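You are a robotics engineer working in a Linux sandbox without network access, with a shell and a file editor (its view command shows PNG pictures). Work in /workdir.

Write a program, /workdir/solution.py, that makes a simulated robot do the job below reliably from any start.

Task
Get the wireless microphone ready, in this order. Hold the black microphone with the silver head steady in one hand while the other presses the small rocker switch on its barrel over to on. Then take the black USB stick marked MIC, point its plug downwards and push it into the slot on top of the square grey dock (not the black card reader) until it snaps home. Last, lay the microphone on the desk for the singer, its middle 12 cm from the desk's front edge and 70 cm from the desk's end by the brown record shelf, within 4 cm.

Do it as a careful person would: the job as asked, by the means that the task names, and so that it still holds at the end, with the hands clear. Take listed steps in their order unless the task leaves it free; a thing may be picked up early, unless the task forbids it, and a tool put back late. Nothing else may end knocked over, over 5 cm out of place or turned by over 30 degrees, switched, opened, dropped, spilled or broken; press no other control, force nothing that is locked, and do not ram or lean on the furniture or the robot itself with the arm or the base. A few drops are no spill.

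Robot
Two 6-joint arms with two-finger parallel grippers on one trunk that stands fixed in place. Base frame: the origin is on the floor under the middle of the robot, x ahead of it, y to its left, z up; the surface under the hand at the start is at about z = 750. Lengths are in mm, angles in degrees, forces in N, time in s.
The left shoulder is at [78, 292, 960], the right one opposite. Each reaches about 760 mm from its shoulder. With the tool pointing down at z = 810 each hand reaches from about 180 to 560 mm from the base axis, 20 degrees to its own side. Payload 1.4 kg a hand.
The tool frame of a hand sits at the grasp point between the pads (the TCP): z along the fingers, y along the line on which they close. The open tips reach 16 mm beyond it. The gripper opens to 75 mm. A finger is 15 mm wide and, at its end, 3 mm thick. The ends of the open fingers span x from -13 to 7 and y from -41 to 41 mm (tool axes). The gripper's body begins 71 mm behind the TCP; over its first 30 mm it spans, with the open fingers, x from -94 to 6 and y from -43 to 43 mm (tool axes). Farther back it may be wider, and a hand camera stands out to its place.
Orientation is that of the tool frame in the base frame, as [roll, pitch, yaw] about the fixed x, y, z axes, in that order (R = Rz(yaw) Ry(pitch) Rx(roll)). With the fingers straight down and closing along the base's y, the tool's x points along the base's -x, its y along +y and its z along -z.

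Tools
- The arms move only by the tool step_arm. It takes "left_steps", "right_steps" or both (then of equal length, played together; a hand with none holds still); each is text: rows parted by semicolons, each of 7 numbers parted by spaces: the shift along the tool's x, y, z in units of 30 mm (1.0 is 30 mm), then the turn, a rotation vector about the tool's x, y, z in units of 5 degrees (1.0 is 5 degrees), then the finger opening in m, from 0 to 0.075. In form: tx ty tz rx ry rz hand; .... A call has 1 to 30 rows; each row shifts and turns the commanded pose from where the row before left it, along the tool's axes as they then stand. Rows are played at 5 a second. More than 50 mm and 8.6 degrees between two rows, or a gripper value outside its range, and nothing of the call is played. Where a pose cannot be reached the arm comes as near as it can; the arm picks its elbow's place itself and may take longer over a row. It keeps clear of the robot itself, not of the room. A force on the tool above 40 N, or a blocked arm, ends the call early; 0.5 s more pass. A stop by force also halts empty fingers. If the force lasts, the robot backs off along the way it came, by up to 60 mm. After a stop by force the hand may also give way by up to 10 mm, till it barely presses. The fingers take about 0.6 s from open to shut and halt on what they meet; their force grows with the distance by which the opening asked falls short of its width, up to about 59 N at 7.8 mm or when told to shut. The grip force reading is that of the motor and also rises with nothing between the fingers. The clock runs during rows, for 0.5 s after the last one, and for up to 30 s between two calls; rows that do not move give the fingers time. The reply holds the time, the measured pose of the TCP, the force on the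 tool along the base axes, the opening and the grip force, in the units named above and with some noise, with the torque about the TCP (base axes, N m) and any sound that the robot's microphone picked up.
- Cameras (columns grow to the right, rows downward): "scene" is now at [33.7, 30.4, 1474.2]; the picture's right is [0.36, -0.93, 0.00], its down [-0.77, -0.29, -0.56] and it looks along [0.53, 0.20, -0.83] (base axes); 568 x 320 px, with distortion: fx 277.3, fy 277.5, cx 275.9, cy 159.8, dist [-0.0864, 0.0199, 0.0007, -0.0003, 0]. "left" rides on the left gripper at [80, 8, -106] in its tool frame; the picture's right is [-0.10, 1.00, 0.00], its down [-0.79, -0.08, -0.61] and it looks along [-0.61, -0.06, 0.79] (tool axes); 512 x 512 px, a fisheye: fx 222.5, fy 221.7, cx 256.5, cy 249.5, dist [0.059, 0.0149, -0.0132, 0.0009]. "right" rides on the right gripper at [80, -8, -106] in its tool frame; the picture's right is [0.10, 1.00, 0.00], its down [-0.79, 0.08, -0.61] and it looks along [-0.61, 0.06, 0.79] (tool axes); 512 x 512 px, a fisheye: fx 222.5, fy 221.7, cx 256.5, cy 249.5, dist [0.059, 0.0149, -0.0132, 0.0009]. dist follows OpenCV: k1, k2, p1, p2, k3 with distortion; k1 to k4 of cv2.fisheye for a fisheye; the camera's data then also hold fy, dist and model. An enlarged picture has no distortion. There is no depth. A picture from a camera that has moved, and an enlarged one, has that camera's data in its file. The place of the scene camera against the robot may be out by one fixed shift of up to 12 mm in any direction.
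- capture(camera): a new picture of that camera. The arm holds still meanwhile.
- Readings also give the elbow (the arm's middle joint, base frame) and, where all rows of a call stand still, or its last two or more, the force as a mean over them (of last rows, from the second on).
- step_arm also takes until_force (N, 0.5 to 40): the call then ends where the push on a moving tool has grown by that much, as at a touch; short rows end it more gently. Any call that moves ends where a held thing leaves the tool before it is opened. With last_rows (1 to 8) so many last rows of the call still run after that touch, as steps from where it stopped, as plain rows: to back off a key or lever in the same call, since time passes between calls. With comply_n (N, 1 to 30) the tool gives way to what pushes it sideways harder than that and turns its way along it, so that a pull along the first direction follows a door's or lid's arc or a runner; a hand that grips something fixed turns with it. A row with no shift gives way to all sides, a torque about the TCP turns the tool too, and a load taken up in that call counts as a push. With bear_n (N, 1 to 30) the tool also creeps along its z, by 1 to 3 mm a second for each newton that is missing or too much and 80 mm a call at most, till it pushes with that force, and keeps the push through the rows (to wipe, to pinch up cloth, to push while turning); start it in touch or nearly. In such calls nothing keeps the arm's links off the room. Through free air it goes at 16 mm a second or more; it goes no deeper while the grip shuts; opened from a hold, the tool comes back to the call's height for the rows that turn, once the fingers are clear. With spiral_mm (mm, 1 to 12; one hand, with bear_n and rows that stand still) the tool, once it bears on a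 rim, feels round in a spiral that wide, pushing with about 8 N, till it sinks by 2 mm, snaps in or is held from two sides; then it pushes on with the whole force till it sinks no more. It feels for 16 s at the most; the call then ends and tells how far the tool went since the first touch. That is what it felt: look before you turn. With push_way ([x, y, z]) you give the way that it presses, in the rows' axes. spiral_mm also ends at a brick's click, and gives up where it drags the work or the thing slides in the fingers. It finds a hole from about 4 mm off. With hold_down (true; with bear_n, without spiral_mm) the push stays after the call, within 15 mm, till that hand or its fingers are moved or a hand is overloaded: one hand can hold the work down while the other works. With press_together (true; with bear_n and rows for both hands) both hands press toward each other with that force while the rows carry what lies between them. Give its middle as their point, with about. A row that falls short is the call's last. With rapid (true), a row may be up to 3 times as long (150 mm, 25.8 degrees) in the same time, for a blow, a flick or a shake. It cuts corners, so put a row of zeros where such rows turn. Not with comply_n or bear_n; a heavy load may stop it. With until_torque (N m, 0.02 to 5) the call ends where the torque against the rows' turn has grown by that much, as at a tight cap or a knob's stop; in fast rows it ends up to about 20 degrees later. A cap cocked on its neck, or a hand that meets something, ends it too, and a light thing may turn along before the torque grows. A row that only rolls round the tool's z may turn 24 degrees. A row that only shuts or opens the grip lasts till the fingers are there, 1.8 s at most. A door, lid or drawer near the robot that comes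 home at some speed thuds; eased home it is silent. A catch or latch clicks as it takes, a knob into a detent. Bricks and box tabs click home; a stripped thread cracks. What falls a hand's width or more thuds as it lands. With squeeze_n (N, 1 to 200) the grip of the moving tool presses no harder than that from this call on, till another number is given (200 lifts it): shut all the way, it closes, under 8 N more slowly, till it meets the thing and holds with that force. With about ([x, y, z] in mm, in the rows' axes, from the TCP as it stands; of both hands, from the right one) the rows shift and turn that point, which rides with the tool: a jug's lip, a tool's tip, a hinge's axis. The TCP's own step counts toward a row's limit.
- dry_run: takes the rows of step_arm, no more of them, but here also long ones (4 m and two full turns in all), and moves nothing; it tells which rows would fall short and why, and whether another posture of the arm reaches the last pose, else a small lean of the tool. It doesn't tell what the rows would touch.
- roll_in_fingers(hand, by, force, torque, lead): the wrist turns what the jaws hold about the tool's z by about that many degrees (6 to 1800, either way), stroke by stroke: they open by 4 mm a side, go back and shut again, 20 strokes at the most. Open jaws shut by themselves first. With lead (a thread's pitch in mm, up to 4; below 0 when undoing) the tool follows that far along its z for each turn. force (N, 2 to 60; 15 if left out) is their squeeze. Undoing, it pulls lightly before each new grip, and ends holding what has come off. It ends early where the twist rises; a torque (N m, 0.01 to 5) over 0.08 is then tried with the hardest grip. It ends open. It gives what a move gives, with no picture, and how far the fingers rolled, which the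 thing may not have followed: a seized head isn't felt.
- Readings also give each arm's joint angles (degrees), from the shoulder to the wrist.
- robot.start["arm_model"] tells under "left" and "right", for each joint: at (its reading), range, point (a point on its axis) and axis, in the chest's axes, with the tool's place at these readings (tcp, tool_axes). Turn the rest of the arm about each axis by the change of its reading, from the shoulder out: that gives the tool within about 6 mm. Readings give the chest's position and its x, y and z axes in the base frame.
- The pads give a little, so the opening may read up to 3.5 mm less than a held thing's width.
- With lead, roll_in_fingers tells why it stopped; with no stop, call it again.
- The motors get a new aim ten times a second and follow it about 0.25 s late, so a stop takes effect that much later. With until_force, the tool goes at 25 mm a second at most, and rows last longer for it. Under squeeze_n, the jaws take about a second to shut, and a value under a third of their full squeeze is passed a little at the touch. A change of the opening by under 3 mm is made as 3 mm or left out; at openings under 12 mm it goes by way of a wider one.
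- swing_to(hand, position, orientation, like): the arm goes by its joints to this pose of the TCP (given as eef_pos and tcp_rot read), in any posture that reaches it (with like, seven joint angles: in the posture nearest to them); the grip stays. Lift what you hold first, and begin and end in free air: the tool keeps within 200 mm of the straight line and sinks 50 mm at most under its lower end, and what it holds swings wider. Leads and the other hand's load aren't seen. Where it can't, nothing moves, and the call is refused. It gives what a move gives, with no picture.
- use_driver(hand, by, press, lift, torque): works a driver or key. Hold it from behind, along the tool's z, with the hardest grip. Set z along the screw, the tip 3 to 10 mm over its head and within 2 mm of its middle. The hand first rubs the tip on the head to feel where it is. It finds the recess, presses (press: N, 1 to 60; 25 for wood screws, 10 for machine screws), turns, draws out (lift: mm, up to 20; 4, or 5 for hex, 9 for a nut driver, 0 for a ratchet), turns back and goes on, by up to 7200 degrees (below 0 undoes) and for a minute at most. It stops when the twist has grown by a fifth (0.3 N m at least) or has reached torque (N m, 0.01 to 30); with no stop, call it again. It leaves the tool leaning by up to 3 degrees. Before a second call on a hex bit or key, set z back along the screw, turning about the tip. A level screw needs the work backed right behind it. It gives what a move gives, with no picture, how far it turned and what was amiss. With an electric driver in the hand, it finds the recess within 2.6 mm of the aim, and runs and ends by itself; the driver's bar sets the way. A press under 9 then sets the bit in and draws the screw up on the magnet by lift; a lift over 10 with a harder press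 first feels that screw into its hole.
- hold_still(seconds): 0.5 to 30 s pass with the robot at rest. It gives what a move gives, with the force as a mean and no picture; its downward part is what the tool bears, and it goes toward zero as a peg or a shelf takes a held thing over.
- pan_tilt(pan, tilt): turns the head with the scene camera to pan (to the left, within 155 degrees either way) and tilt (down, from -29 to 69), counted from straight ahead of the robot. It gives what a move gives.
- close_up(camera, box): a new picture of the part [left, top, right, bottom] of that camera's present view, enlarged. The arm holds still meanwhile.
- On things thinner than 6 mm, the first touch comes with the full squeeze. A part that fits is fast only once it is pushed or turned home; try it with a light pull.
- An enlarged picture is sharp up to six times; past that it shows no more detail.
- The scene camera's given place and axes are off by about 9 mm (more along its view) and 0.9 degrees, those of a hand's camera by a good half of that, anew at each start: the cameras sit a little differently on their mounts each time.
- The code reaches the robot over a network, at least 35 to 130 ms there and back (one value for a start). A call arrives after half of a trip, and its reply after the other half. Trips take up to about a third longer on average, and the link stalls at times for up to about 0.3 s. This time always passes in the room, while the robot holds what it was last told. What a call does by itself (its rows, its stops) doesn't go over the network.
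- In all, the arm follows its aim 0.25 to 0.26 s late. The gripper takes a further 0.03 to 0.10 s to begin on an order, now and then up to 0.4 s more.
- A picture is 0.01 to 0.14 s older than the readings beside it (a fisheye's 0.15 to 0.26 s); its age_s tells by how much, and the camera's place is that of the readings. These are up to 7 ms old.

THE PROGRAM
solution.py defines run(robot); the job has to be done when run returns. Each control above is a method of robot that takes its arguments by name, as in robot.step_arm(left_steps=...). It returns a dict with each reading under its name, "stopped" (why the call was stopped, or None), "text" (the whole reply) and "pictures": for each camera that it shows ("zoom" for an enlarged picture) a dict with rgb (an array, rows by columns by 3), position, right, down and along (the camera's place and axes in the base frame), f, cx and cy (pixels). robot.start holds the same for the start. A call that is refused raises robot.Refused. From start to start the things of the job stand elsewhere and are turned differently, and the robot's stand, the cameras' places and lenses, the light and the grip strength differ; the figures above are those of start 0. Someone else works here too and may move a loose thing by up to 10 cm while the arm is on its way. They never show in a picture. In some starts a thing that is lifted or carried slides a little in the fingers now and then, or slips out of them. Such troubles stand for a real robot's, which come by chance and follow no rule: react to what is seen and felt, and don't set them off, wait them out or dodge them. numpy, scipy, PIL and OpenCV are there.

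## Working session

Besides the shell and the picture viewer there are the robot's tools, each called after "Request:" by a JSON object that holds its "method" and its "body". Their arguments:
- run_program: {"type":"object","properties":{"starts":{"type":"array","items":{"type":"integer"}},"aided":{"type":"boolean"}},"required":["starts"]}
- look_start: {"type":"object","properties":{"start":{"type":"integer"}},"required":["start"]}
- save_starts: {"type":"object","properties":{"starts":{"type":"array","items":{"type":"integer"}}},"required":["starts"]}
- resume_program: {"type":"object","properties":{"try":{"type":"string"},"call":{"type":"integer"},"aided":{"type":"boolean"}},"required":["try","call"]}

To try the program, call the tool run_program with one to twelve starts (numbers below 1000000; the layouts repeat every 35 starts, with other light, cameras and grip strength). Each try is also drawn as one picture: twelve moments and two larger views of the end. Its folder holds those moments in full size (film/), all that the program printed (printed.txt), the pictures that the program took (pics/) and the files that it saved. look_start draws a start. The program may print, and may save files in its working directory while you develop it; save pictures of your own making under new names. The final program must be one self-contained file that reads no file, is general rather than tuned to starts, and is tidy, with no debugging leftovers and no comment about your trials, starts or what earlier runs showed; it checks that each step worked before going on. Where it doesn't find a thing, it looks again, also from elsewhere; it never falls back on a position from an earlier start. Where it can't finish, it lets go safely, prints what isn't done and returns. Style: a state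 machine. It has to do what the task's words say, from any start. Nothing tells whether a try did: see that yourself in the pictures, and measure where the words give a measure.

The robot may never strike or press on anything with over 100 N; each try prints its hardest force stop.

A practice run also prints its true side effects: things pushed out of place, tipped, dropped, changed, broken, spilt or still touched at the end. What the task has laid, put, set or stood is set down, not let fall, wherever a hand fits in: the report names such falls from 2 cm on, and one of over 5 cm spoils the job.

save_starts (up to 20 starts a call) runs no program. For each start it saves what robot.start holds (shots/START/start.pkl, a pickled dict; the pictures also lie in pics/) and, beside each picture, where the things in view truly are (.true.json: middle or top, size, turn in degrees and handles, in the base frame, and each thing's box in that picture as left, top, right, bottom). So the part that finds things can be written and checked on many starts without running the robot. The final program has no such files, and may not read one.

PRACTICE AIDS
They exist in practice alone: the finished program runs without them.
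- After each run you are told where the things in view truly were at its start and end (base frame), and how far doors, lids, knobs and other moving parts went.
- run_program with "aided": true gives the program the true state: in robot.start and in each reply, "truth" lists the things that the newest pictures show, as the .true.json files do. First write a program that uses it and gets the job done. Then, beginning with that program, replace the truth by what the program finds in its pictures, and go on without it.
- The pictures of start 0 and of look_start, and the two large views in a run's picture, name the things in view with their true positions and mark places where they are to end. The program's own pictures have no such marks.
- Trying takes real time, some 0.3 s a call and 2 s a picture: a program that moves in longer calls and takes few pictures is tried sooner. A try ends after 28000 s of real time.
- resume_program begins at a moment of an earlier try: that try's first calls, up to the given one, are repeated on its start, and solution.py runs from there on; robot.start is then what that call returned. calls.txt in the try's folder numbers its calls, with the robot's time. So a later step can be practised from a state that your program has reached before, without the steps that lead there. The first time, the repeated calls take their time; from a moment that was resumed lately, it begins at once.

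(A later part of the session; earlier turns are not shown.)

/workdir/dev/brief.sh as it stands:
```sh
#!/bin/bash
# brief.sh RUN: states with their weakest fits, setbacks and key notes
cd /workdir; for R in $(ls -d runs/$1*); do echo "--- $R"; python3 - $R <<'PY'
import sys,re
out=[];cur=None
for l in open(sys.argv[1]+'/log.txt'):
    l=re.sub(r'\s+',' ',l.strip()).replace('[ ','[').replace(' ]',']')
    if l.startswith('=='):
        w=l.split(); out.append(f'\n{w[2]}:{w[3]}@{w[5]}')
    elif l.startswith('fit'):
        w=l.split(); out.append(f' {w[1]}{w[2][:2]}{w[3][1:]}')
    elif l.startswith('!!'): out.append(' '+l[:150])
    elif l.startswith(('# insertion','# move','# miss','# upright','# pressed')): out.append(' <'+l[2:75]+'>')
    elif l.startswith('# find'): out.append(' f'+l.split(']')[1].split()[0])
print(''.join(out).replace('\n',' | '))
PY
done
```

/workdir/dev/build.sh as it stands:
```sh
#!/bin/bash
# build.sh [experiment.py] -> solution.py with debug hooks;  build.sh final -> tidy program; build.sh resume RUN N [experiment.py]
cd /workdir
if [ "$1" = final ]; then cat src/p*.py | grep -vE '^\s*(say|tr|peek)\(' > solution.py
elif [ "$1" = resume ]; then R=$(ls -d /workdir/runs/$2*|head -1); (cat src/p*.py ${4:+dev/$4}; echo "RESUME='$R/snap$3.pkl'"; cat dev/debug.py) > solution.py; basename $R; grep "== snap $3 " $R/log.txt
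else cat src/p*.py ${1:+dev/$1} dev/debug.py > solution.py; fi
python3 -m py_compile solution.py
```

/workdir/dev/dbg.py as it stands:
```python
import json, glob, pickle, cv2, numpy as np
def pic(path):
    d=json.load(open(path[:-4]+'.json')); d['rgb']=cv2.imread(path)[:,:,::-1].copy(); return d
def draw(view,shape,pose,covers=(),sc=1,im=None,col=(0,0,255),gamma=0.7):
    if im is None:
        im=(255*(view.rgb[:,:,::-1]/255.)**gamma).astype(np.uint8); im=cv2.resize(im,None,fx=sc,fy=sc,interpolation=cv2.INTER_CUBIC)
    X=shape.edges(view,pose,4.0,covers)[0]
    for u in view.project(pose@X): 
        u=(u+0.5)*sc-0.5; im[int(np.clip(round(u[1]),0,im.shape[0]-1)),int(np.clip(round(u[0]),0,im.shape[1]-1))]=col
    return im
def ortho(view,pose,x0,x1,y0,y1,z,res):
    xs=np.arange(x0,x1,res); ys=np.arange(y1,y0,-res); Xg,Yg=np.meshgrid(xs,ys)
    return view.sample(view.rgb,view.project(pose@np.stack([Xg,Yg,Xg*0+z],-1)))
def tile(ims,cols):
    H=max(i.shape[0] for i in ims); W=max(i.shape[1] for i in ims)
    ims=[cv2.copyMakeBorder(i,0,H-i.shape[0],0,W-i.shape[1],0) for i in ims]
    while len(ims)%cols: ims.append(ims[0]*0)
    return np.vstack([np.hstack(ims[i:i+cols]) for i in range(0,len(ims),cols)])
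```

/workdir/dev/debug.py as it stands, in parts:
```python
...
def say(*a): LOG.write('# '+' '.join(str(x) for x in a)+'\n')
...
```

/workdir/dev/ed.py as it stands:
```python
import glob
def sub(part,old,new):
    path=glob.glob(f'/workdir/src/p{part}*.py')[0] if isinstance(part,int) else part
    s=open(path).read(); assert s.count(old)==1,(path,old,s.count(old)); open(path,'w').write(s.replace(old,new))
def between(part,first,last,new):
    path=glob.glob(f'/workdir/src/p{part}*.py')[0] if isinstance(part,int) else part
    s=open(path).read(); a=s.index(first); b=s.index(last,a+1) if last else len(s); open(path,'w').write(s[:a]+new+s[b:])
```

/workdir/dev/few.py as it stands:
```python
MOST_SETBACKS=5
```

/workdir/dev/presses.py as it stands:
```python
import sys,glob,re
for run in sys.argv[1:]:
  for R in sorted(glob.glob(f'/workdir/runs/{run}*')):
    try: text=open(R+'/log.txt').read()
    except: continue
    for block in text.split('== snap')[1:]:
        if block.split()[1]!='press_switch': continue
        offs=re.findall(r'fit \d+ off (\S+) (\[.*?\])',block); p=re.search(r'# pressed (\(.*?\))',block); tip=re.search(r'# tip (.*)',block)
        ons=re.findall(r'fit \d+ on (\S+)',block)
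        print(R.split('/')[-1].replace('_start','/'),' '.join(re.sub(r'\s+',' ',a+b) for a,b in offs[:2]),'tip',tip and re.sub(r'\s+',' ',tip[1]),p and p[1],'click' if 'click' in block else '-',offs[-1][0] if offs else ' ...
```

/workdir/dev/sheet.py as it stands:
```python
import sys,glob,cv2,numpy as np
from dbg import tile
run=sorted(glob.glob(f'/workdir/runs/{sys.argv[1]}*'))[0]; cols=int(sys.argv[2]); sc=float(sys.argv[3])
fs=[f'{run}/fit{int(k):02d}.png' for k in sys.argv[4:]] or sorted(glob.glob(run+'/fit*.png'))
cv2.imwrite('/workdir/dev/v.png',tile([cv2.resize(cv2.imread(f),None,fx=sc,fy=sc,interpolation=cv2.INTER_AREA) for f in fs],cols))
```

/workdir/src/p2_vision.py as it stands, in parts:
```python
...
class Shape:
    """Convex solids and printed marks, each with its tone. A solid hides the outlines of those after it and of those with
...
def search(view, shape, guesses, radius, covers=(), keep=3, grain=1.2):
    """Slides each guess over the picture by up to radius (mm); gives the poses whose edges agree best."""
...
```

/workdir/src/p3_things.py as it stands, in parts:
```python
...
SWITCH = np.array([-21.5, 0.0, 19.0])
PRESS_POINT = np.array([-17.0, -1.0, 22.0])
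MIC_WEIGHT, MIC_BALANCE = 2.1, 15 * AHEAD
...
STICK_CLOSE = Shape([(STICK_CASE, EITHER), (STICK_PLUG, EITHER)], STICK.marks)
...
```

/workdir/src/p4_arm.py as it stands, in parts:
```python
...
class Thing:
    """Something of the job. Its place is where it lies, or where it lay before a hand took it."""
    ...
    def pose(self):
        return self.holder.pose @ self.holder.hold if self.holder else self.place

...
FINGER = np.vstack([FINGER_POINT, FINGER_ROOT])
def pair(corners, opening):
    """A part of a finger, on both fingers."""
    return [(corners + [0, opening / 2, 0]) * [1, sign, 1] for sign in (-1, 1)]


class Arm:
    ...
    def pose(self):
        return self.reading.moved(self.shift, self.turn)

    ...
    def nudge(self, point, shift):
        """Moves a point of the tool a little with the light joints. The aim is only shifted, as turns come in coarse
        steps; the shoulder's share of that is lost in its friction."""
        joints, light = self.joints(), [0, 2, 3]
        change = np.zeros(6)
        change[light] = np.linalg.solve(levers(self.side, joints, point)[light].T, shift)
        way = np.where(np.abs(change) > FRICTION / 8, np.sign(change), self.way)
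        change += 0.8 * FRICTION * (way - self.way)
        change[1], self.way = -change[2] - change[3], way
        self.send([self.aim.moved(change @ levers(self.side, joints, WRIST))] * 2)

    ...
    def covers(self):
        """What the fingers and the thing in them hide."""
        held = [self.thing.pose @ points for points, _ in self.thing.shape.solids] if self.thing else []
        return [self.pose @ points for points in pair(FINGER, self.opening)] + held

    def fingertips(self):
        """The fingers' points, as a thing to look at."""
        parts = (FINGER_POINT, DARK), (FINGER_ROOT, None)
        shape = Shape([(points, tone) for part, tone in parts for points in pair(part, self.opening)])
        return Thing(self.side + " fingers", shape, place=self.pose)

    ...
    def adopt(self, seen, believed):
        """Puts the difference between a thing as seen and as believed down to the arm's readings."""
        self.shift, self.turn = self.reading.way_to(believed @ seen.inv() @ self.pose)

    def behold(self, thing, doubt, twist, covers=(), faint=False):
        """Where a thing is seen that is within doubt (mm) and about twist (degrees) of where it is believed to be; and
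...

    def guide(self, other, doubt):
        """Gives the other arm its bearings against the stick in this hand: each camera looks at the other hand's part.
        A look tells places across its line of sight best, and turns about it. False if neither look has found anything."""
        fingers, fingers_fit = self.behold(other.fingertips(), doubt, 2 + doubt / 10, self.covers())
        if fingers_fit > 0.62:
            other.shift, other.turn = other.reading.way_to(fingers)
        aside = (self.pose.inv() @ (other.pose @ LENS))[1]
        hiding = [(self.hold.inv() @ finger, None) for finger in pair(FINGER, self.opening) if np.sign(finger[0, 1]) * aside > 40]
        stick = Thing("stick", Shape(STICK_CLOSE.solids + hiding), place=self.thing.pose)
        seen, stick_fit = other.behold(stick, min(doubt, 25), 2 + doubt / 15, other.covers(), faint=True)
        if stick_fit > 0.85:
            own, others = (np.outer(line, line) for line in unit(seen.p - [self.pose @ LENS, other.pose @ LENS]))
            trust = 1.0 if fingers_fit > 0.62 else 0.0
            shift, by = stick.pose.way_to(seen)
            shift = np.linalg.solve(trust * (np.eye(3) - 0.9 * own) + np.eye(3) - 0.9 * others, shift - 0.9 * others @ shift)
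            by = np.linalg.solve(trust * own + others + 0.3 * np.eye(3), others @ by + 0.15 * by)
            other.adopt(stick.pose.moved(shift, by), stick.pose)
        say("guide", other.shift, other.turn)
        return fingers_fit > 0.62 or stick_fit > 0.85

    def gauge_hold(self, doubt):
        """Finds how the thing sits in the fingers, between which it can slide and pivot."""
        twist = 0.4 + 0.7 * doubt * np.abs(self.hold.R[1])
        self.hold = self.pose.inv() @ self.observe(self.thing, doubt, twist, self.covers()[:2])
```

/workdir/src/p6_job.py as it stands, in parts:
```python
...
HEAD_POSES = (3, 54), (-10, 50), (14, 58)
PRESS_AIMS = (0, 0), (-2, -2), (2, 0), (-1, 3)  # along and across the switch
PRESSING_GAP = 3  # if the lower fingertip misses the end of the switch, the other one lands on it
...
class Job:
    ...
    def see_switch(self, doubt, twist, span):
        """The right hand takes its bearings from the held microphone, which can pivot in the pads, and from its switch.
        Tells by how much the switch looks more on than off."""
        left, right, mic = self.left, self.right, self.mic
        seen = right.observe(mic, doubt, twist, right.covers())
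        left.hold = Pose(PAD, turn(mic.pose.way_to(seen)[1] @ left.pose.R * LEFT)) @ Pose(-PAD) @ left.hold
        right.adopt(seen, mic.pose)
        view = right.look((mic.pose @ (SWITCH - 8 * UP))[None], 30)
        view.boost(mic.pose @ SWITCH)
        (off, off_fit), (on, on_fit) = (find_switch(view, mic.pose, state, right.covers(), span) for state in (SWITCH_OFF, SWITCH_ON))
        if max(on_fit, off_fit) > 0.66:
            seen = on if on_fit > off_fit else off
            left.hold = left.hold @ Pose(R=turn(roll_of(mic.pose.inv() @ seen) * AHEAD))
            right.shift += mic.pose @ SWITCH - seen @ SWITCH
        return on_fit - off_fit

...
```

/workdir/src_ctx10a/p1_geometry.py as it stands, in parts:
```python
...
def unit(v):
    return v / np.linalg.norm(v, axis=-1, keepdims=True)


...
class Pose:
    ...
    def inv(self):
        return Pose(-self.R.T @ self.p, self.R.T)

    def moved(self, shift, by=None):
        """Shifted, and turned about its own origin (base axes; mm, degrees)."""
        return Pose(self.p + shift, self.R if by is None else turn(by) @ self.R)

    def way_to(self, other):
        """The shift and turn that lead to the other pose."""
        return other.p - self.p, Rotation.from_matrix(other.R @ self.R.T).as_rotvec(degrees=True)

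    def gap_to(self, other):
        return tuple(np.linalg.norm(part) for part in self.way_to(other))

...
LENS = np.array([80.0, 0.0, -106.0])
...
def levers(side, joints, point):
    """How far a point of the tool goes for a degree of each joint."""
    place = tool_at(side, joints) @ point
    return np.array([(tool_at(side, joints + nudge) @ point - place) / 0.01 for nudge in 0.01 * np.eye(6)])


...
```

```bash
cd /workdir/dev && cat > /tmp/ed1.py <<'EOF'
from ed import *
between(4,'    def guide(self, other, doubt):','    def gauge_hold','''    def guide(self, other, doubt):
        """Gives the other arm its bearings against the stick in this hand: each camera looks at the other hand's part.
        A look tells places across its line of sight best, and turns about it. False if neither look has found anything."""
        aside = (self.pose.inv() @ (other.pose @ LENS))[1]
        hiding = [(self.hold.inv() @ finger, None) for finger in pair(FINGER, self.opening) if np.sign(finger[0, 1]) * aside > 40]
        stick = Thing("stick", Shape(STICK_CLOSE.solids + hiding), place=self.thing.pose)
        known = np.zeros((2, 3, 3))
        for viewer, least in ((other, 0.84), (self, 0.7)):
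            if viewer is other:
                seen, fit = other.behold(stick, doubt, 2 + doubt / 15, other.covers(), faint=True)
            else:
                fingers, fit = self.behold(other.fingertips(), doubt, 2 + doubt / 10, self.covers())
                seen = other.pose @ fingers.inv() @ stick.pose
            if fit > least and (not known.any() or stick.pose.gap_to(seen)[0] < doubt + 3):
                line = unit(stick.pose.p - viewer.pose @ LENS)
                told = np.array([np.eye(3) - 0.9 * np.outer(line, line), np.outer(line, line) + 0.15 * np.eye(3)])
                known += told
                change = np.linalg.solve(known, told @ np.array(stick.pose.way_to(seen))[..., None])[..., 0]
                other.adopt(stick.pose.moved(*change), stick.pose)
                doubt = min(doubt, 16)
        say("guide", other.shift, other.turn)
        return known.any()

''')
sub(4,'''        change = np.zeros(6)
        change[light] = np.linalg.solve(levers(self.side, joints, point)[light].T, shift)
''','''        change, arms = np.zeros(6), levers(self.side, joints, point)[light]
        change[light] = np.linalg.solve(arms @ arms.T + 0.3 * np.eye(3), arms @ shift)  # damped: elbow and wrist can line up
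        change /= max(1, np.abs(change).max() / 2)
''')
sub(3,'PRESS_POINT = np.array([-17.0, -1.0, 22.0])','PRESS_POINT = np.array([-15.0, -1.0, 22.0])')
sub(6,'PRESS_AIMS = (0, 0), (-2, -2), (2, 0), (-1, 3)','PRESS_AIMS = (0, 0), (-1.5, -2), (2, 0), (-1, 3)')
sub(6,'if max(on_fit, off_fit) > 0.66:','if max(on_fit, off_fit) > (0.66 if span else 0.55):')
EOF
PYTHONPATH=. python3 /tmp/ed1.py; cd ..; cat > dev/goals.py <<'EOF'
import sys,glob,re,numpy as np
E=[]
for run in sys.argv[1:]:
  for R in sorted(glob.glob(f'/workdir/runs/{run}*')):
    try: text=open(R+'/log.txt').read()
    except: continue
    m=re.search(r'# find microphone .*?array\(\[(.*?)\]',text); g=re.search(r'# goal \[(.*?)\]',text); t=re.search(r'T microphone \[(.*?)\]',text)
    if not(m and g and t): continue
    m,g,t=(np.array(x[1].replace(',',' ').split(),float)[:2] for x in (m,g,t))
    e=g-m+(157,183); a=np.array([[.707,.707],[.707,-.707]]); E.append(a@e)
    print(R.split('/')[-1].replace('_start','/'),np.round(a@(m-t)).astype(int),np.round(a@e).astype(int),end=' | ')
print(); print(np.mean(E,0),np.std(E,0))
EOF
python3 dev/goals.py 052 055 060 062 064 066
```

```text
052/0 [-17  20] [-6  2] | 052/10 [-12   3] [5 0] | 052/13 [15  6] [16 -2] | 052/5 [0 8] [ 3 -1] | 055/1 [-3 -8] [4 3] | 055/17 [ 3 10] [0 2] | 055/2 [ 8 10] [15 -3] | 055/4 [15  5] [19 -2] | 055/7 [23  4] [23  0] | 060/11 [-526  297] [ 552 -279] | 060/12 [-6 -1] [-11   8] | 060/3 [-629  123] [ 660 -126] | 060/4 [15  6] [18 -2] | 060/6 [-515  280] [ 531 -268] | 060/7 [23  4] [23  0] | 060/8 [ 9 11] [22 -6] | 060/9 [ -9 -10] [0 8] | 062/11 [-497  269] [ 530 -252] | 062/14 [8 5] [-7  6] | 062/15 [3 8] [13 -1] | 062/16 [-637  236] [ 679 -220] | 062/18 [-7  5] [12 -3] | 062/19 [-511  260] [ 528 -253] | 062/20 [16 -9] [-1  5] | 062/6 [-514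  287] [ 530 -275] | 064/21 [ -6 -20] [-6  5] | 064/22 [-6 -4] [-6  5] | 064/23 [  4 -11] [-5  5] | 064/24 [3 4] [15 -1] | 064/25 [ 6 12] [0 2] | 064/26 [ 6 15] [7 2] | 064/27 [-530  288] [ 529 -274] | 066/21 [ -7 -21] [-6  5] | 066/22 [-6 -4] [-6  5] | 066/25 [ 6 12] [0 2] | 066/28 [10  3] [14 -1] | 066/29 [0 1] [0 4] | 066/30 [8 8] [24 -6] | 066/31 [-302  645] [ 287 -638] | 
[128.3912     -65.18902564] [229.14150088 137.08123542]
```

```bash
cd /workdir && dev/build.sh few.py
```

```text
(no output)
```

Request:
{"method": "run_program", "body": {"starts": [32,33,34,38,56,57], "aided": true}}

```text
start 32: the program ran to its end; ended at 427 s after 260 calls; force stops 0; side effects: none; picture: runs/067_start32/film.png
truly, at the start (base frame, mm): wireless microphone middle [522.0, 101.0, 772.0], turned -135.0 degrees; microphone switch middle [516.0, 124.0, 787.0], turned to -10.0 degrees (shut -10.0, open 10.0); usb dock middle [598.0, -115.0, 767.0], turned 15.0 degrees; pitch wheel middle [382.0, -403.0, 790.0], turned to -0.0 degrees (shut -40.0, open 40.0); modulation wheel middle [361.0, -425.0, 790.0], turned to -0.0 degrees (shut 0.0, open 80.0); octave down button middle [425.0, -445.0, 807.0], slid to -0.0 (shut 0.0, open 2.0); volume slider middle [338.0, -447.0, 813.0], slid to 22.0 (shut 0.0, open 44.0); octave up button middle [405.0, -466.0, 807.0], slid to -0.0 (shut 0.0, open 2.0); usb stick middle [545.0, -240.0, 754.0], turned -65.0 degrees; midi keyboard power switch middle [382.0, -489.0, 808.0], turned to 10.0 degrees (shut -10.0, open 10.0); first octave c key middle [322.0, -477.0, 799.0], turned to -0.0 degrees (shut 0.0, open 3.0); usb stick middle [561.0, -351.0, 754.0], turned -73.0 degrees; usb stick middle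 [582.0, -306.0, 754.0], turned -35.0 degrees; usb stick middle [585.0, -259.0, 754.0], turned -57.0 degrees; first octave c sharp key middle [338.0, -508.0, 804.0], turned to -0.0 degrees (shut 0.0, open 3.0); first octave d key middle [305.0, -497.0, 799.0], turned to -0.0 degrees (shut 0.0, open 3.0)
truly, at the end (base frame, mm): wireless microphone middle [377.0, -81.0, 772.0], turned -131.0 degrees; microphone switch middle [369.0, -59.0, 788.0], turned to 10.0 degrees (shut -10.0, open 10.0); usb dock middle [603.0, -109.0, 767.0], turned 19.0 degrees; first octave f key middle [272.0, -528.0, 799.0], turned to -0.0 degrees (shut 0.0, open 3.0); first octave g key middle [255.0, -547.0, 799.0], turned to -0.0 degrees (shut 0.0, open 3.0); first octave e key middle [286.0, -515.0, 799.0], turned to -0.0 degrees (shut 0.0, open 3.0); first octave a key middle [237.0, -566.0, 799.0], turned to -0.0 degrees (shut 0.0, open 3.0); first octave f sharp key middle [289.0, -559.0, 804.0], turned to -0.0 degrees (shut 0.0, open 3.0); first octave d key middle [305.0, -497.0, 799.0], turned to -0.0 degrees (shut 0.0, open 3.0); first octave g sharp key middle [270.0, -579.0, 804.0], turned to -0.0 degrees (shut 0.0, open 3.0); first octave d sharp key middle [318.0, -529.0, 804.0], turned to -0.0 degrees (shut 0.0, open 3.0); first octave b key middle [219.0, -584.0, 799.0], turned to -0.0 degrees (shut 0.0, open 3.0); volume slider middle [338.0, -447.0, 813.0], slid to 22.0 (shut 0.0, open 44.0); first octave a sharp key middle [251.0, -599.0, 804.0], turned to -0.0 degrees (shut 0.0, open 3.0); first octave c key middle [322.0, -477.0, 799.0], turned to -0.0 degrees (shut 0.0, open 3.0); first octave c sharp key middle [338.0, -508.0, 804.0], turned to -0.0 degrees (shut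 0.0, open 3.0)
truly, parts that move: microphone switch turns from -10 (shut) to 10 (open) degrees: -10 at the start, -10 to 10 on the way, 10 at the end; pitch wheel turns from -40 (shut) to 40 (open) degrees: -0 at the start, -0 to -0 on the way, -0 at the end; modulation wheel turns from 0 (shut) to 80 (open) degrees: -0 at the start, -0 to -0 on the way, -0 at the end; octave down button slides from 0 (shut) to 2 (open) mm: -0 at the start, -0 to -0 on the way, -0 at the end; volume slider slides from 0 (shut) to 44 (open) mm: 22 at the start, 22 to 22 on the way, 22 at the end; octave up button slides from 0 (shut) to 2 (open) mm: -0 at the start, -0 to -0 on the way, -0 at the end; midi keyboard power switch turns from -10 (shut) to 10 (open) degrees: 10 at the start, 10 to 10 on the way, 10 at the end; first octave c key turns from 0 (shut) to 3 (open) degrees: -0 at the start, -0 to -0 on the way, -0 at the end
done: switch the microphone on
done: plug the MIC stick into the dock
done: lay the microphone at the singer's place

start 33: the program ran to its end; ended at 390 s after 224 calls; force stops 0; side effects: none; picture: runs/067_start33/film.png
truly, at the start (base frame, mm): wireless microphone middle [522.0, 101.0, 772.0], turned -135.0 degrees; usb dock middle [612.0, -122.0, 766.0], turned 14.0 degrees; microphone receiver middle [410.0, -14.0, 754.0], turned -135.0 degrees; pitch wheel middle [382.0, -403.0, 790.0], turned to -0.0 degrees (shut -40.0, open 40.0); volume slider middle [338.0, -447.0, 813.0], slid to 22.0 (shut 0.0, open 44.0); modulation wheel middle [361.0, -425.0, 790.0], turned to -0.0 degrees (shut 0.0, open 80.0); usb stick middle [545.0, -240.0, 754.0], turned -65.0 degrees; reader cord middle [570.0, -49.0,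 757.0]; octave down button middle [425.0, -445.0, 807.0], slid to -0.0 (shut 0.0, open 2.0); first octave c key middle [322.0, -477.0, 799.0], turned to -0.0 degrees (shut 0.0, open 3.0); octave up button middle [405.0, -466.0, 807.0], slid to -0.0 (shut 0.0, open 2.0)
truly, at the end (base frame, mm): wireless microphone middle [380.0, -68.0, 772.0], turned -138.0 degrees; microphone switch middle [376.0, -46.0, 787.0], turned to 10.0 degrees (shut -10.0, open 10.0); usb dock middle [629.0, -116.0, 766.0], turned 21.0 degrees; first octave f key middle [272.0, -528.0, 799.0], turned to -0.0 degrees (shut 0.0, open 3.0); first octave g key middle [255.0, -547.0, 799.0], turned to -0.0 degrees (shut 0.0, open 3.0); first octave e key middle [286.0, -515.0, 799.0], turned to -0.0 degrees (shut 0.0, open 3.0); first octave a key middle [237.0, -566.0, 799.0], turned to -0.0 degrees (shut 0.0, open 3.0); first octave f sharp key middle [289.0, -559.0, 804.0], turned to -0.0 degrees (shut 0.0, open 3.0); first octave g sharp key middle [270.0, -579.0, 804.0], turned to -0.0 degrees (shut 0.0, open 3.0); first octave d key middle [305.0, -497.0, 799.0], turned to -0.0 degrees (shut 0.0, open 3.0); first octave d sharp key middle [318.0, -529.0, 804.0], turned to -0.0 degrees (shut 0.0, open 3.0); first octave b key middle [219.0, -584.0, 799.0], turned to -0.0 degrees (shut 0.0, open 3.0); first octave a sharp key middle [251.0, -599.0, 804.0], turned to -0.0 degrees (shut 0.0, open 3.0); volume slider middle [338.0, -447.0, 813.0], slid to 22.0 (shut 0.0, open 44.0); first octave c key middle [322.0, -477.0, 799.0], turned to -0.0 degrees (shut 0.0, open 3.0); first octave c sharp key middle [338.0, -508.0, 804.0], turned to -0.0 degrees (shut 0.0, open 3.0)
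truly, parts that move: pitch wheel turns from -40 (shut) to 40 (open) degrees: -0 at the start, -0 to -0 on the way, -0 at the end; volume slider slides from 0 (shut) to 44 (open) mm: 22 at the start, 22 to 22 on the way, 22 at the end; modulation wheel turns from 0 (shut) to 80 (open) degrees: -0 at the start, -0 to -0 on the way, -0 at the end; octave down button slides from 0 (shut) to 2 (open) mm: -0 at the start, -0 to -0 on the way, -0 at the end; first octave c key turns from 0 (shut) to 3 (open) degrees: -0 at the start, -0 to -0 on the way, -0 at the end; octave up button slides from 0 (shut) to 2 (open) mm: -0 at the start, -0 to -0 on the way, -0 at the end; first octave f key turns from 0 (shut) to 3 (open) degrees: -0 at the start, -0 to -0 on the way, -0 at the end; first octave g key turns from 0 (shut) to 3 (open) degrees: -0 at the start, -0 to -0 on the way, -0 at the end
done: switch the microphone on
done: plug the MIC stick into the dock
done: lay the microphone at the singer's place

start 34: the program ran to its end; ended at 333 s after 205 calls; force stops 0; side effects: none; picture: runs/067_start34/film.png
truly, at the start (base frame, mm): wireless microphone middle [522.0, 101.0, 772.0], turned -135.0 degrees; usb dock middle [587.0, -83.0, 764.0], turned 74.0 degrees; microphone receiver middle [410.0, -14.0, 754.0], turned -135.0 degrees; pitch wheel middle [382.0, -403.0, 790.0], turned to -0.0 degrees (shut -40.0, open 40.0); reader cord middle [556.0, -52.0, 758.0]; modulation wheel middle [361.0, -425.0, 790.0], turned to -0.0 degrees (shut 0.0, open 80.0); volume slider middle [338.0, -447.0, 813.0], slid to 22.0 (shut 0.0, open 44.0); usb stick middle [545.0, -240.0, 754.0], turned -65.0 degrees; octave down button middle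 [425.0, -445.0, 807.0], slid to -0.0 (shut 0.0, open 2.0); first octave c key middle [322.0, -477.0, 799.0], turned to -0.0 degrees (shut 0.0, open 3.0); octave up button middle [405.0, -466.0, 807.0], slid to -0.0 (shut 0.0, open 2.0)
truly, at the end (base frame, mm): wireless microphone middle [381.0, -77.0, 772.0], turned -137.0 degrees; microphone switch middle [376.0, -54.0, 787.0], turned to 10.0 degrees (shut -10.0, open 10.0); usb dock middle [585.0, -91.0, 764.0], turned 70.0 degrees; first octave f key middle [272.0, -528.0, 799.0], turned to -0.0 degrees (shut 0.0, open 3.0); first octave g key middle [255.0, -547.0, 799.0], turned to -0.0 degrees (shut 0.0, open 3.0); first octave e key middle [286.0, -515.0, 799.0], turned to -0.0 degrees (shut 0.0, open 3.0); first octave a key middle [237.0, -566.0, 799.0], turned to -0.0 degrees (shut 0.0, open 3.0); first octave f sharp key middle [289.0, -559.0, 804.0], turned to -0.0 degrees (shut 0.0, open 3.0); first octave g sharp key middle [270.0, -579.0, 804.0], turned to -0.0 degrees (shut 0.0, open 3.0); first octave d key middle [305.0, -497.0, 799.0], turned to -0.0 degrees (shut 0.0, open 3.0); first octave d sharp key middle [318.0, -529.0, 804.0], turned to -0.0 degrees (shut 0.0, open 3.0); first octave b key middle [219.0, -584.0, 799.0], turned to -0.0 degrees (shut 0.0, open 3.0); first octave a sharp key middle [251.0, -599.0, 804.0], turned to -0.0 degrees (shut 0.0, open 3.0); volume slider middle [338.0, -447.0, 813.0], slid to 22.0 (shut 0.0, open 44.0); first octave c key middle [322.0, -477.0, 799.0], turned to -0.0 degrees (shut 0.0, open 3.0); first octave c sharp key middle [338.0, -508.0, 804.0], turned to -0.0 degrees (shut 0.0, open 3.0)
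truly, parts that move: pitch wheel turns from -40 (shut) to 40 (open) degrees: -0 at the start, -0 to -0 on the way, -0 at the end; modulation wheel turns from 0 (shut) to 80 (open) degrees: -0 at the start, -0 to -0 on the way, -0 at the end; volume slider slides from 0 (shut) to 44 (open) mm: 22 at the start, 22 to 22 on the way, 22 at the end; octave down button slides from 0 (shut) to 2 (open) mm: -0 at the start, -0 to -0 on the way, -0 at the end; first octave c key turns from 0 (shut) to 3 (open) degrees: -0 at the start, -0 to -0 on the way, -0 at the end; octave up button slides from 0 (shut) to 2 (open) mm: -0 at the start, -0 to -0 on the way, -0 at the end; first octave f key turns from 0 (shut) to 3 (open) degrees: -0 at the start, -0 to -0 on the way, -0 at the end; first octave g key turns from 0 (shut) to 3 (open) degrees: -0 at the start, -0 to -0 on the way, -0 at the end
done: switch the microphone on
done: plug the MIC stick into the dock
done: lay the microphone at the singer's place

start 38: the program ran to its end; ended at 608 s after 287 calls; force stops 0; side effects: none; picture: runs/067_start38/film.png
truly, at the start (base frame, mm): wireless microphone middle [522.0, 101.0, 772.0], turned -135.0 degrees; microphone switch middle [516.0, 124.0, 787.0], turned to -10.0 degrees (shut -10.0, open 10.0); usb dock middle [522.0, -137.0, 764.0], turned -49.0 degrees; pitch wheel middle [382.0, -403.0, 790.0], turned to -0.0 degrees (shut -40.0, open 40.0); modulation wheel middle [361.0, -425.0, 790.0], turned to -0.0 degrees (shut 0.0, open 80.0); octave down button middle [425.0, -445.0, 807.0], slid to -0.0 (shut 0.0, open 2.0); volume slider middle [338.0, -447.0, 813.0], slid to 22.0 (shut 0.0, open 44.0); octave up button middle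 [405.0, -466.0, 807.0], slid to -0.0 (shut 0.0, open 2.0); usb stick middle [545.0, -240.0, 754.0], turned -65.0 degrees; midi keyboard power switch middle [382.0, -489.0, 808.0], turned to 10.0 degrees (shut -10.0, open 10.0); first octave c key middle [322.0, -477.0, 799.0], turned to -0.0 degrees (shut 0.0, open 3.0); usb stick middle [561.0, -351.0, 754.0], turned -73.0 degrees; usb stick middle [582.0, -306.0, 754.0], turned -35.0 degrees; usb stick middle [585.0, -259.0, 754.0], turned -57.0 degrees; first octave c sharp key middle [338.0, -508.0, 804.0], turned to -0.0 degrees (shut 0.0, open 3.0); first octave d key middle [305.0, -497.0, 799.0], turned to -0.0 degrees (shut 0.0, open 3.0)
truly, at the end (base frame, mm): wireless microphone middle [509.0, 102.0, 772.0], turned -135.0 degrees; microphone switch middle [503.0, 125.0, 787.0], turned to -10.0 degrees (shut -10.0, open 10.0); usb dock middle [522.0, -137.0, 764.0], turned -49.0 degrees; first octave f key middle [272.0, -528.0, 799.0], turned to -0.0 degrees (shut 0.0, open 3.0); first octave e key middle [286.0, -515.0, 799.0], turned to -0.0 degrees (shut 0.0, open 3.0); first octave g key middle [255.0, -547.0, 799.0], turned to -0.0 degrees (shut 0.0, open 3.0); first octave d key middle [305.0, -497.0, 799.0], turned to -0.0 degrees (shut 0.0, open 3.0); first octave f sharp key middle [289.0, -559.0, 804.0], turned to -0.0 degrees (shut 0.0, open 3.0); first octave d sharp key middle [318.0, -529.0, 804.0], turned to -0.0 degrees (shut 0.0, open 3.0); first octave a key middle [237.0, -566.0, 799.0], turned to -0.0 degrees (shut 0.0, open 3.0); volume slider middle [338.0, -447.0, 813.0], slid to 22.0 (shut 0.0, open 44.0); first octave g sharp key middle [270.0, -579.0, 804.0], turned to -0.0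 degrees (shut 0.0, open 3.0); first octave c key middle [322.0, -477.0, 799.0], turned to -0.0 degrees (shut 0.0, open 3.0); first octave c sharp key middle [338.0, -508.0, 804.0], turned to -0.0 degrees (shut 0.0, open 3.0); first octave b key middle [219.0, -584.0, 799.0], turned to -0.0 degrees (shut 0.0, open 3.0); first octave a sharp key middle [251.0, -599.0, 804.0], turned to -0.0 degrees (shut 0.0, open 3.0)
truly, parts that move: microphone switch turns from -10 (shut) to 10 (open) degrees: -10 at the start, -10 to -10 on the way, -10 at the end; pitch wheel turns from -40 (shut) to 40 (open) degrees: -0 at the start, -0 to -0 on the way, -0 at the end; modulation wheel turns from 0 (shut) to 80 (open) degrees: -0 at the start, -0 to -0 on the way, -0 at the end; octave down button slides from 0 (shut) to 2 (open) mm: -0 at the start, -0 to -0 on the way, -0 at the end; volume slider slides from 0 (shut) to 44 (open) mm: 22 at the start, 22 to 22 on the way, 22 at the end; octave up button slides from 0 (shut) to 2 (open) mm: -0 at the start, -0 to -0 on the way, -0 at the end; midi keyboard power switch turns from -10 (shut) to 10 (open) degrees: 10 at the start, 10 to 10 on the way, 10 at the end; first octave c key turns from 0 (shut) to 3 (open) degrees: -0 at the start, -0 to -0 on the way, -0 at the end
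press_switch: a move fell short: out of reach
offer_mic: a move fell short: out of reach
offer_mic: a move fell short: out of reach
offer_mic: a move fell short: out of reach
press_switch: a move fell short: out of reach
offer_mic: a move fell short: out of reach
NOT done: switch the microphone on
NOT done: plug the MIC stick into the dock
NOT done: lay the microphone at the singer's place

start 56: the program ran to its end; ended at 361 s after 219 calls; force stops 0; side effects: none; picture: runs/067_start56/film.png
truly, at the start (base frame, mm): wireless microphone middle [487.0, 137.0, 772.0], turned -135.0 degrees; microphone switch middle [481.0, 159.0, 787.0], turned to -10.0 degrees (shut -10.0, open 10.0); usb dock middle [531.0, -66.0, 764.0], turned -152.0 degrees; pitch wheel middle [347.0, -368.0, 790.0], turned to -0.0 degrees (shut -40.0, open 40.0); octave down button middle [390.0, -409.0, 807.0], slid to -0.0 (shut 0.0, open 2.0); modulation wheel middle [326.0, -389.0, 790.0], turned to -0.0 degrees (shut 0.0, open 80.0); octave up button middle [369.0, -431.0, 807.0], slid to -0.0 (shut 0.0, open 2.0); volume slider middle [303.0, -412.0, 813.0], slid to 22.0 (shut 0.0, open 44.0); midi keyboard power switch middle [347.0, -454.0, 808.0], turned to 10.0 degrees (shut -10.0, open 10.0); usb stick middle [526.0, -316.0, 754.0], turned -73.0 degrees; usb stick middle [510.0, -204.0, 754.0], turned -65.0 degrees; usb stick middle [546.0, -270.0, 754.0], turned -35.0 degrees; first octave c key middle [287.0, -442.0, 799.0], turned to -0.0 degrees (shut 0.0, open 3.0); usb stick middle [550.0, -224.0, 754.0], turned -57.0 degrees; first octave c sharp key middle [302.0, -473.0, 804.0], turned to -0.0 degrees (shut 0.0, open 3.0); first octave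 d key middle [270.0, -462.0, 799.0], turned to -0.0 degrees (shut 0.0, open 3.0)
truly, at the end (base frame, mm): wireless microphone middle [336.0, -36.0, 772.0], turned -135.0 degrees; microphone switch middle [330.0, -14.0, 787.0], turned to 10.0 degrees (shut -10.0, open 10.0); usb dock middle [532.0, -67.0, 764.0], turned -151.0 degrees; first octave f sharp key middle [253.0, -524.0, 804.0], turned to -0.0 degrees (shut 0.0, open 3.0); first octave g sharp key middle [234.0, -544.0, 804.0], turned to -0.0 degrees (shut 0.0, open 3.0); first octave f key middle [236.0, -493.0, 799.0], turned to -0.0 degrees (shut 0.0, open 3.0); first octave g key middle [220.0, -512.0, 799.0], turned to -0.0 degrees (shut 0.0, open 3.0); first octave d sharp key middle [282.0, -494.0, 804.0], turned to -0.0 degrees (shut 0.0, open 3.0); first octave e key middle [251.0, -480.0, 799.0], turned to -0.0 degrees (shut 0.0, open 3.0); first octave a key middle [202.0, -531.0, 799.0], turned to -0.0 degrees (shut 0.0, open 3.0); first octave a sharp key middle [215.0, -564.0, 804.0], turned to -0.0 degrees (shut 0.0, open 3.0); first octave d key middle [270.0, -462.0, 799.0], turned to -0.0 degrees (shut 0.0, open 3.0); first octave b key middle [183.0, -548.0, 799.0], turned to -0.0 degrees (shut 0.0, open 3.0); first octave c sharp key middle [302.0, -473.0, 804.0], turned to -0.0 degrees (shut 0.0, open 3.0); second octave c key middle [171.0, -563.0, 799.0], turned to -0.0 degrees (shut 0.0, open 3.0); first octave c key middle [287.0, -442.0, 799.0], turned to -0.0 degrees (shut 0.0, open 3.0)
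truly, parts that move: microphone switch turns from -10 (shut) to 10 (open) degrees: -10 at the start, -10 to 10 on the way, 10 at the end; pitch wheel turns from -40 (shut) to 40 (open) degrees: -0 at the start, -0 to -0 on the way, -0 at the end; octave down button slides from 0 (shut) to 2 (open) mm: -0 at the start, -0 to -0 on the way, -0 at the end; modulation wheel turns from 0 (shut) to 80 (open) degrees: -0 at the start, -0 to -0 on the way, -0 at the end; octave up button slides from 0 (shut) to 2 (open) mm: -0 at the start, -0 to -0 on the way, -0 at the end; volume slider slides from 0 (shut) to 44 (open) mm: 22 at the start, 22 to 22 on the way, 22 at the end; midi keyboard power switch turns from -10 (shut) to 10 (open) degrees: 10 at the start, 10 to 10 on the way, 10 at the end; first octave c key turns from 0 (shut) to 3 (open) degrees: -0 at the start, -0 to -0 on the way, -0 at the end
done: switch the microphone on
done: plug the MIC stick into the dock
done: lay the microphone at the singer's place

start 57: the program ran to its end; ended at 379 s after 223 calls; force stops 0; side effects: none; picture: runs/067_start57/film.png
truly, at the start (base frame, mm): wireless microphone middle [487.0, 137.0, 772.0], turned -135.0 degrees; microphone switch middle [481.0, 159.0, 787.0], turned to -10.0 degrees (shut -10.0, open 10.0); usb dock middle [530.0, -35.0, 766.0], turned 159.0 degrees; pitch wheel middle [347.0, -368.0, 790.0], turned to -0.0 degrees (shut -40.0, open 40.0); octave down button middle [390.0, -409.0, 807.0], slid to -0.0 (shut 0.0, open 2.0); modulation wheel middle [326.0, -389.0, 790.0], turned to -0.0 degrees (shut 0.0, open 80.0); octave up button middle [369.0, -431.0, 807.0], slid to -0.0 (shut 0.0, open 2.0); volume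 slider middle [303.0, -412.0, 813.0], slid to 22.0 (shut 0.0, open 44.0); midi keyboard power switch middle [347.0, -454.0, 808.0], turned to 10.0 degrees (shut -10.0, open 10.0); usb stick middle [526.0, -316.0, 754.0], turned -73.0 degrees; usb stick middle [510.0, -204.0, 754.0], turned -65.0 degrees; usb stick middle [546.0, -270.0, 754.0], turned -35.0 degrees; first octave c key middle [287.0, -442.0, 799.0], turned to -0.0 degrees (shut 0.0, open 3.0); usb stick middle [550.0, -224.0, 754.0], turned -57.0 degrees; first octave c sharp key middle [302.0, -473.0, 804.0], turned to -0.0 degrees (shut 0.0, open 3.0); first octave d key middle [270.0, -462.0, 799.0], turned to -0.0 degrees (shut 0.0, open 3.0)
truly, at the end (base frame, mm): wireless microphone middle [352.0, -35.0, 772.0], turned -136.0 degrees; microphone switch middle [347.0, -12.0, 788.0], turned to 10.0 degrees (shut -10.0, open 10.0); usb dock middle [538.0, -45.0, 766.0], turned 155.0 degrees; first octave f sharp key middle [253.0, -524.0, 804.0], turned to -0.0 degrees (shut 0.0, open 3.0); first octave g sharp key middle [234.0, -544.0, 804.0], turned to -0.0 degrees (shut 0.0, open 3.0); first octave g key middle [220.0, -512.0, 799.0], turned to -0.0 degrees (shut 0.0, open 3.0); first octave f key middle [236.0, -493.0, 799.0], turned to -0.0 degrees (shut 0.0, open 3.0); first octave d sharp key middle [282.0, -494.0, 804.0], turned to -0.0 degrees (shut 0.0, open 3.0); first octave e key middle [251.0, -480.0, 799.0], turned to -0.0 degrees (shut 0.0, open 3.0); first octave a key middle [202.0, -531.0, 799.0], turned to -0.0 degrees (shut 0.0, open 3.0); first octave a sharp key middle [215.0, -564.0, 804.0], turned to -0.0 degrees (shut 0.0, open 3.0); first octave d key middle [270.0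, -462.0, 799.0], turned to -0.0 degrees (shut 0.0, open 3.0); first octave b key middle [183.0, -548.0, 799.0], turned to -0.0 degrees (shut 0.0, open 3.0); first octave c sharp key middle [302.0, -473.0, 804.0], turned to -0.0 degrees (shut 0.0, open 3.0); second octave c key middle [171.0, -563.0, 799.0], turned to -0.0 degrees (shut 0.0, open 3.0); first octave c key middle [287.0, -442.0, 799.0], turned to -0.0 degrees (shut 0.0, open 3.0)
truly, parts that move: microphone switch turns from -10 (shut) to 10 (open) degrees: -10 at the start, -10 to 10 on the way, 10 at the end; pitch wheel turns from -40 (shut) to 40 (open) degrees: -0 at the start, -0 to -0 on the way, -0 at the end; octave down button slides from 0 (shut) to 2 (open) mm: -0 at the start, -0 to -0 on the way, -0 at the end; modulation wheel turns from 0 (shut) to 80 (open) degrees: -0 at the start, -0 to -0 on the way, -0 at the end; octave up button slides from 0 (shut) to 2 (open) mm: -0 at the start, -0 to -0 on the way, -0 at the end; volume slider slides from 0 (shut) to 44 (open) mm: 22 at the start, 22 to 22 on the way, 22 at the end; midi keyboard power switch turns from -10 (shut) to 10 (open) degrees: 10 at the start, 10 to 10 on the way, 10 at the end; first octave c key turns from 0 (shut) to 3 (open) degrees: -0 at the start, -0 to -0 on the way, -0 at the end
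hand_over: a move fell short: stopped in row 4 (left hand): the held thing left the tool; the commanded pose is now the measured one
done: switch the microphone on
done: plug the MIC stick into the dock
done: lay the microphone at the singer's place
```

```bash
cd /workdir && dev/brief.sh 067_start38 | cut -c1-900; sed -n '/snap 4 /,/snap 6 /p' runs/067_start38/log.txt | cut -c1-420 | grep -v "close_up\|capture" | head -40; python3 dev/presses.py 067; python3 dev/goals.py 067
```

```text
--- runs/067_start38
 | 0:clear_hands@0 | 1:survey@3 f0.81 f0.0 f0.48 f0.96 f0.0 f0.93 | 2:gauge_cameras@12 0ot.99 1ot.00 | 3:take_mic@20 2mi.67 3mi.42 4mi.41 | 4:offer_mic@35 5mi.72 6mi.66 7of.48 8on.41 | 5:press_switch@47 9mi.66 10of.68 11on.46 !! press_switch: a move fell short: out of reach | 6:recover@54 | 7:survey@70 f0.76 f0.79 f0.82 f0.0 f0.94 f0.93 | 8:gauge_cameras@79 | 9:take_mic@79 12mi.61 13mi.39 14mi.48 | 10:offer_mic@93 !! offer_mic: a move fell short: out of reach | 11:recover@97 | 12:survey@112 f0.78 f0.78 f0.8 f0.0 f0.95 f0.93 | 13:gauge_cameras@121 | 14:take_mic@121 15mi.70 16mi.41 17mi.52 | 15:offer_mic@134 !! offer_mic: a move fell short: out of reach | 16:recover@137 | 17:survey@154 f0.76 f0.8 f0.82 f0.95 f0.93 | 18:gauge_cameras@162 | 19:take_mic@162 18mi.61 19mi.37 20mi.51 | 20:offer_mic@175 !! offer_mic: a move fell short: out of reach | 21:recover@178 | 22:survey@194 f0.76 f0.78 f0.
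== snap 4 offer_mic call 35 t 80.5
   T microphone [470, 12, 801] yaw -28.0 tilt 80
36 85.2 l n12  [448.3, 32.6, 819.6] [147.1, 54.4, 85.4] F[2.3, -0.1, -4.2] o32.6/51.7 
37 86.5 l n3  [448.7, 33.4, 819.0] [147.2, 54.4, 85.5] F[0.3, -0.7, -2.0] o32.6/52.8 
# travel right 0 3 [167, 5]
38 92.2 r n25  [445.6, 21.3, 901.4] [167.3, 19.4, -158.4] F[-3.8, -3.8, -1.4] o3.2/0.1 
39 93.4 r n3  [445.6, 21.3, 901.4] [167.3, 19.4, -158.4] F[-4.9, -5.3, -1.1] o3.2/0.1 
40 94.6 r n3  [445.7, 21.6, 901.6] [167.3, 19.4, -158.4] F[-0.2, -1.5, 0.0] o3.2/0.0 
41 95.9 r n3  [446.3, 22.4, 900.7] [167.2, 19.5, -158.7] F[1.7, -0.2, 0.4] o3.2/0.0 
42 97.1 r n3  [446.4, 22.4, 900.7] [167.3, 19.6, -158.3] F[1.1, -1.6, 0.5] o3.2/0.1 
   fit 5 mic 0.72 [ 18.7  -2.1 -20.4] [-0.9  0.2  2.3]
   fit 6 mic 0.66 [ 1.8  1.4 -1.9] [1.  0.8 1.9]
   fit 7 off 0.48 [-1.2  4.1 -0.3] [-3.4  9.6 -1.7]
   fit 8 on 0.41 [ 2.5 -3.8  1.7] [-4.7 13.3 -2.4]
== snap 5 press_switch call 47 t 101.2
   T microphone [469, 22, 792] yaw -24.0 tilt 82
48 106.7 r n12  [463.1, 27.7, 851.6] [168.0, 19.7, -154.3] F[-5.5, -4.9, 1.3] o3.2/0.0 
49 108.1 r n4  [463.2, 28.5, 849.3] [167.9, 19.7, -154.5] F[-0.9, -3.3, 3.8] o3.2/0.2 
50 109.6 r n4  [463.7, 29.1, 844.6] [167.7, 19.9, -154.8] F[-4.1, -6.1, 2.7] o3.2/0.0 
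   fit 9 mic 0.66 [-3.2  1.   3. ] [1.8 0.8 0.8]
   fit 10 off 0.68 [-1.2  4.7  0.6] [-2.   5.  -0.6]
   fit 11 on 0.46 [-0.5  4.6  1. ] [-0.2  0.5 -0.1]
   T microphone [469, 30, 787] yaw -20.0 tilt 83
54 113.5 r n6  [467.6, 32.3, 836.7] [167.6, 19.8, -155.1] F[-5.4, -7.6, 3.1] o3.2/0.2 ['right hand out of reach, approached as far as the arm can: row 4 (row 4: the arm would meet the other arm; short by 6.0 mm and 1.0 degrees)']
!! press_switch: a move fell short: out of reach
== snap 6 recover call 54 t 113.5
067/32 0.80[-0.7 -1.5 -1. ] 0.83[-0.3 -1. -0.8] tip [ 0. -0.5 4.2] (2.5, 2.4) - 0.82 0.58
067/32 0.87[-0.5 -1.3 -1.4] 0.89[-0.3 -1.2 -1. ] tip [-1.2 -1.9 4.6] (2.5, 2.4) - 0.95 0.55
067/32 0.92[-0.8 -1.4 -1.6] 0.94[-0.3 -1.1 -1.1] tip [ 2.8 -0.8 4.1] (0.7, 0.2) click 0.58 0.91
067/33 0.93[-1. -0.5 -1.4] 0.82[-0.3 -0.4 -1. ] tip [-0. 0.2 6.2] (2.0, 1.9) click 0.66 0.98
067/34 0.95[-0.4 -0.4 -0.9] 0.70[-0.1 -0.8 -0.7] tip [-0.3 -0.7 5.6] (2.5, 2.4) - 0.97 0.56
067/34 0.95[-0.6 -0.8 -0.8] 0.74[-0.5 -0.4 -0.8] tip [-0.9 -2.2 5.1] (2.5, 2.4) - 0.98 0.62
067/34 0.86[ 0.9 -0.2 0.8] 0.75[ 0.3 -0.3 0.1] tip [ 3.7 -2.2 1.7] (0.7, 0.2) click 0.59 0.96
067/38 0.68[-1.2 4.7 0.6] tip None None - 0.68 0.46
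067/38  tip None None -  
067/56 0.79[-0.4 0.5 -0.4] 0.89[-0.1 -0. -0.2] tip [-0.7 -0.6 6.2] (2.5, 2.4) - 0.90 0.51
067/56 0.89[-0.1 0.2 0.1] 0.95[-0.2 -0.1 -0.1] tip [-1.3 -1.8 5.7] (2.5, 2.4) click 0.59 0.91
067/57 0.79[-0.6 -1.2 -1.5] 0.71[ 0. -1.3 -0.6] tip [-0.8 -0.2 6.1] (2.0, 1.9) click 0.62 0.89
067/32 [-1 14] [5 3] | 067/33 [7 7] [ 7 -2] | 067/34 [12 10] [7 3] | 067/38 [ 5 -8] [2 3] | 067/56 [-5  8] [13  0] | 067/57 [19  6] [9 5] | 
[7.41171667 1.80285   ] [3.43421    2.31256735]
```

```bash
cd /workdir && sed -n '/snap 1 /,/snap 4 /p' runs/067_start38/log.txt | grep -E "fit|#|T " | cut -c1-200; python3 dev/sheet.py 067_start38 4 0.6 2 3 4 5 6 9 10 12
```

```text
# find microphone [523. 128. 750.] 0.81 (array([519.6, 110.2, 771.5]), -69, 0)
# find microphone [ 220. -520.  750.] 0.0 (array([ 159.6, -423.2,  771.5]), -92, 0)
# find microphone [ 313. -412.  750.] 0.48 (array([ 320.7, -438.3,  771.5]), 133, 0)
# find dock [ 529. -127.  750.] 0.96 (array([ 516.2, -125.9,  779.6]), -50, -2)
# find MIC stick [ 796. -520.  750.] 0.0 None
# find MIC stick [409.  -1. 750.] 0.93 (array([406.7,  -3.5, 754.5]), -46, 0)
# goal [366.1 -73.  750. ]
# travel right 0 22 [162, 62]
   T receiver [410, -14, 754] yaw -135.0 tilt 90
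   fit 0 other 0.99 [-1.8 -7.  15.2] [ 0.1 -0.  -0.1]
# travel right 0 35 [63, 166]
# travel left 0 22 [159, 62]
   fit 1 other 1.00 [-2.   8.2  2.7] [-0.2  0.2  0.3]
# travel left 0 32 [60, 160]
# mic grips [(np.float64(23.887136539328367), 45), (np.float64(38.237875668499896), 30), (np.float64(25.31041120275857), 15), (np.float64(11.497749496615038), 0)]
# travel left 0 30 [161, 70]
   fit 2 mic 0.67 [ 10.8 -37.1   0.1] [-1.4 -0.5  0.4]
   fit 3 mic 0.42 [-2.4 -2.6  5.7] [-0.2 -0.1 -0.1]
   fit 4 mic 0.41 [-3.5 -0.5  4. ] [-3.5 -1.3  0.6]
# touch 6.5
# touched [-6.8 37.1 -9.7] [ 1.5  0.6 -0.3] [ 3.4 -0.7  8.5]
   T microphone [522, 98, 806] yaw -110.0 tilt 78
```

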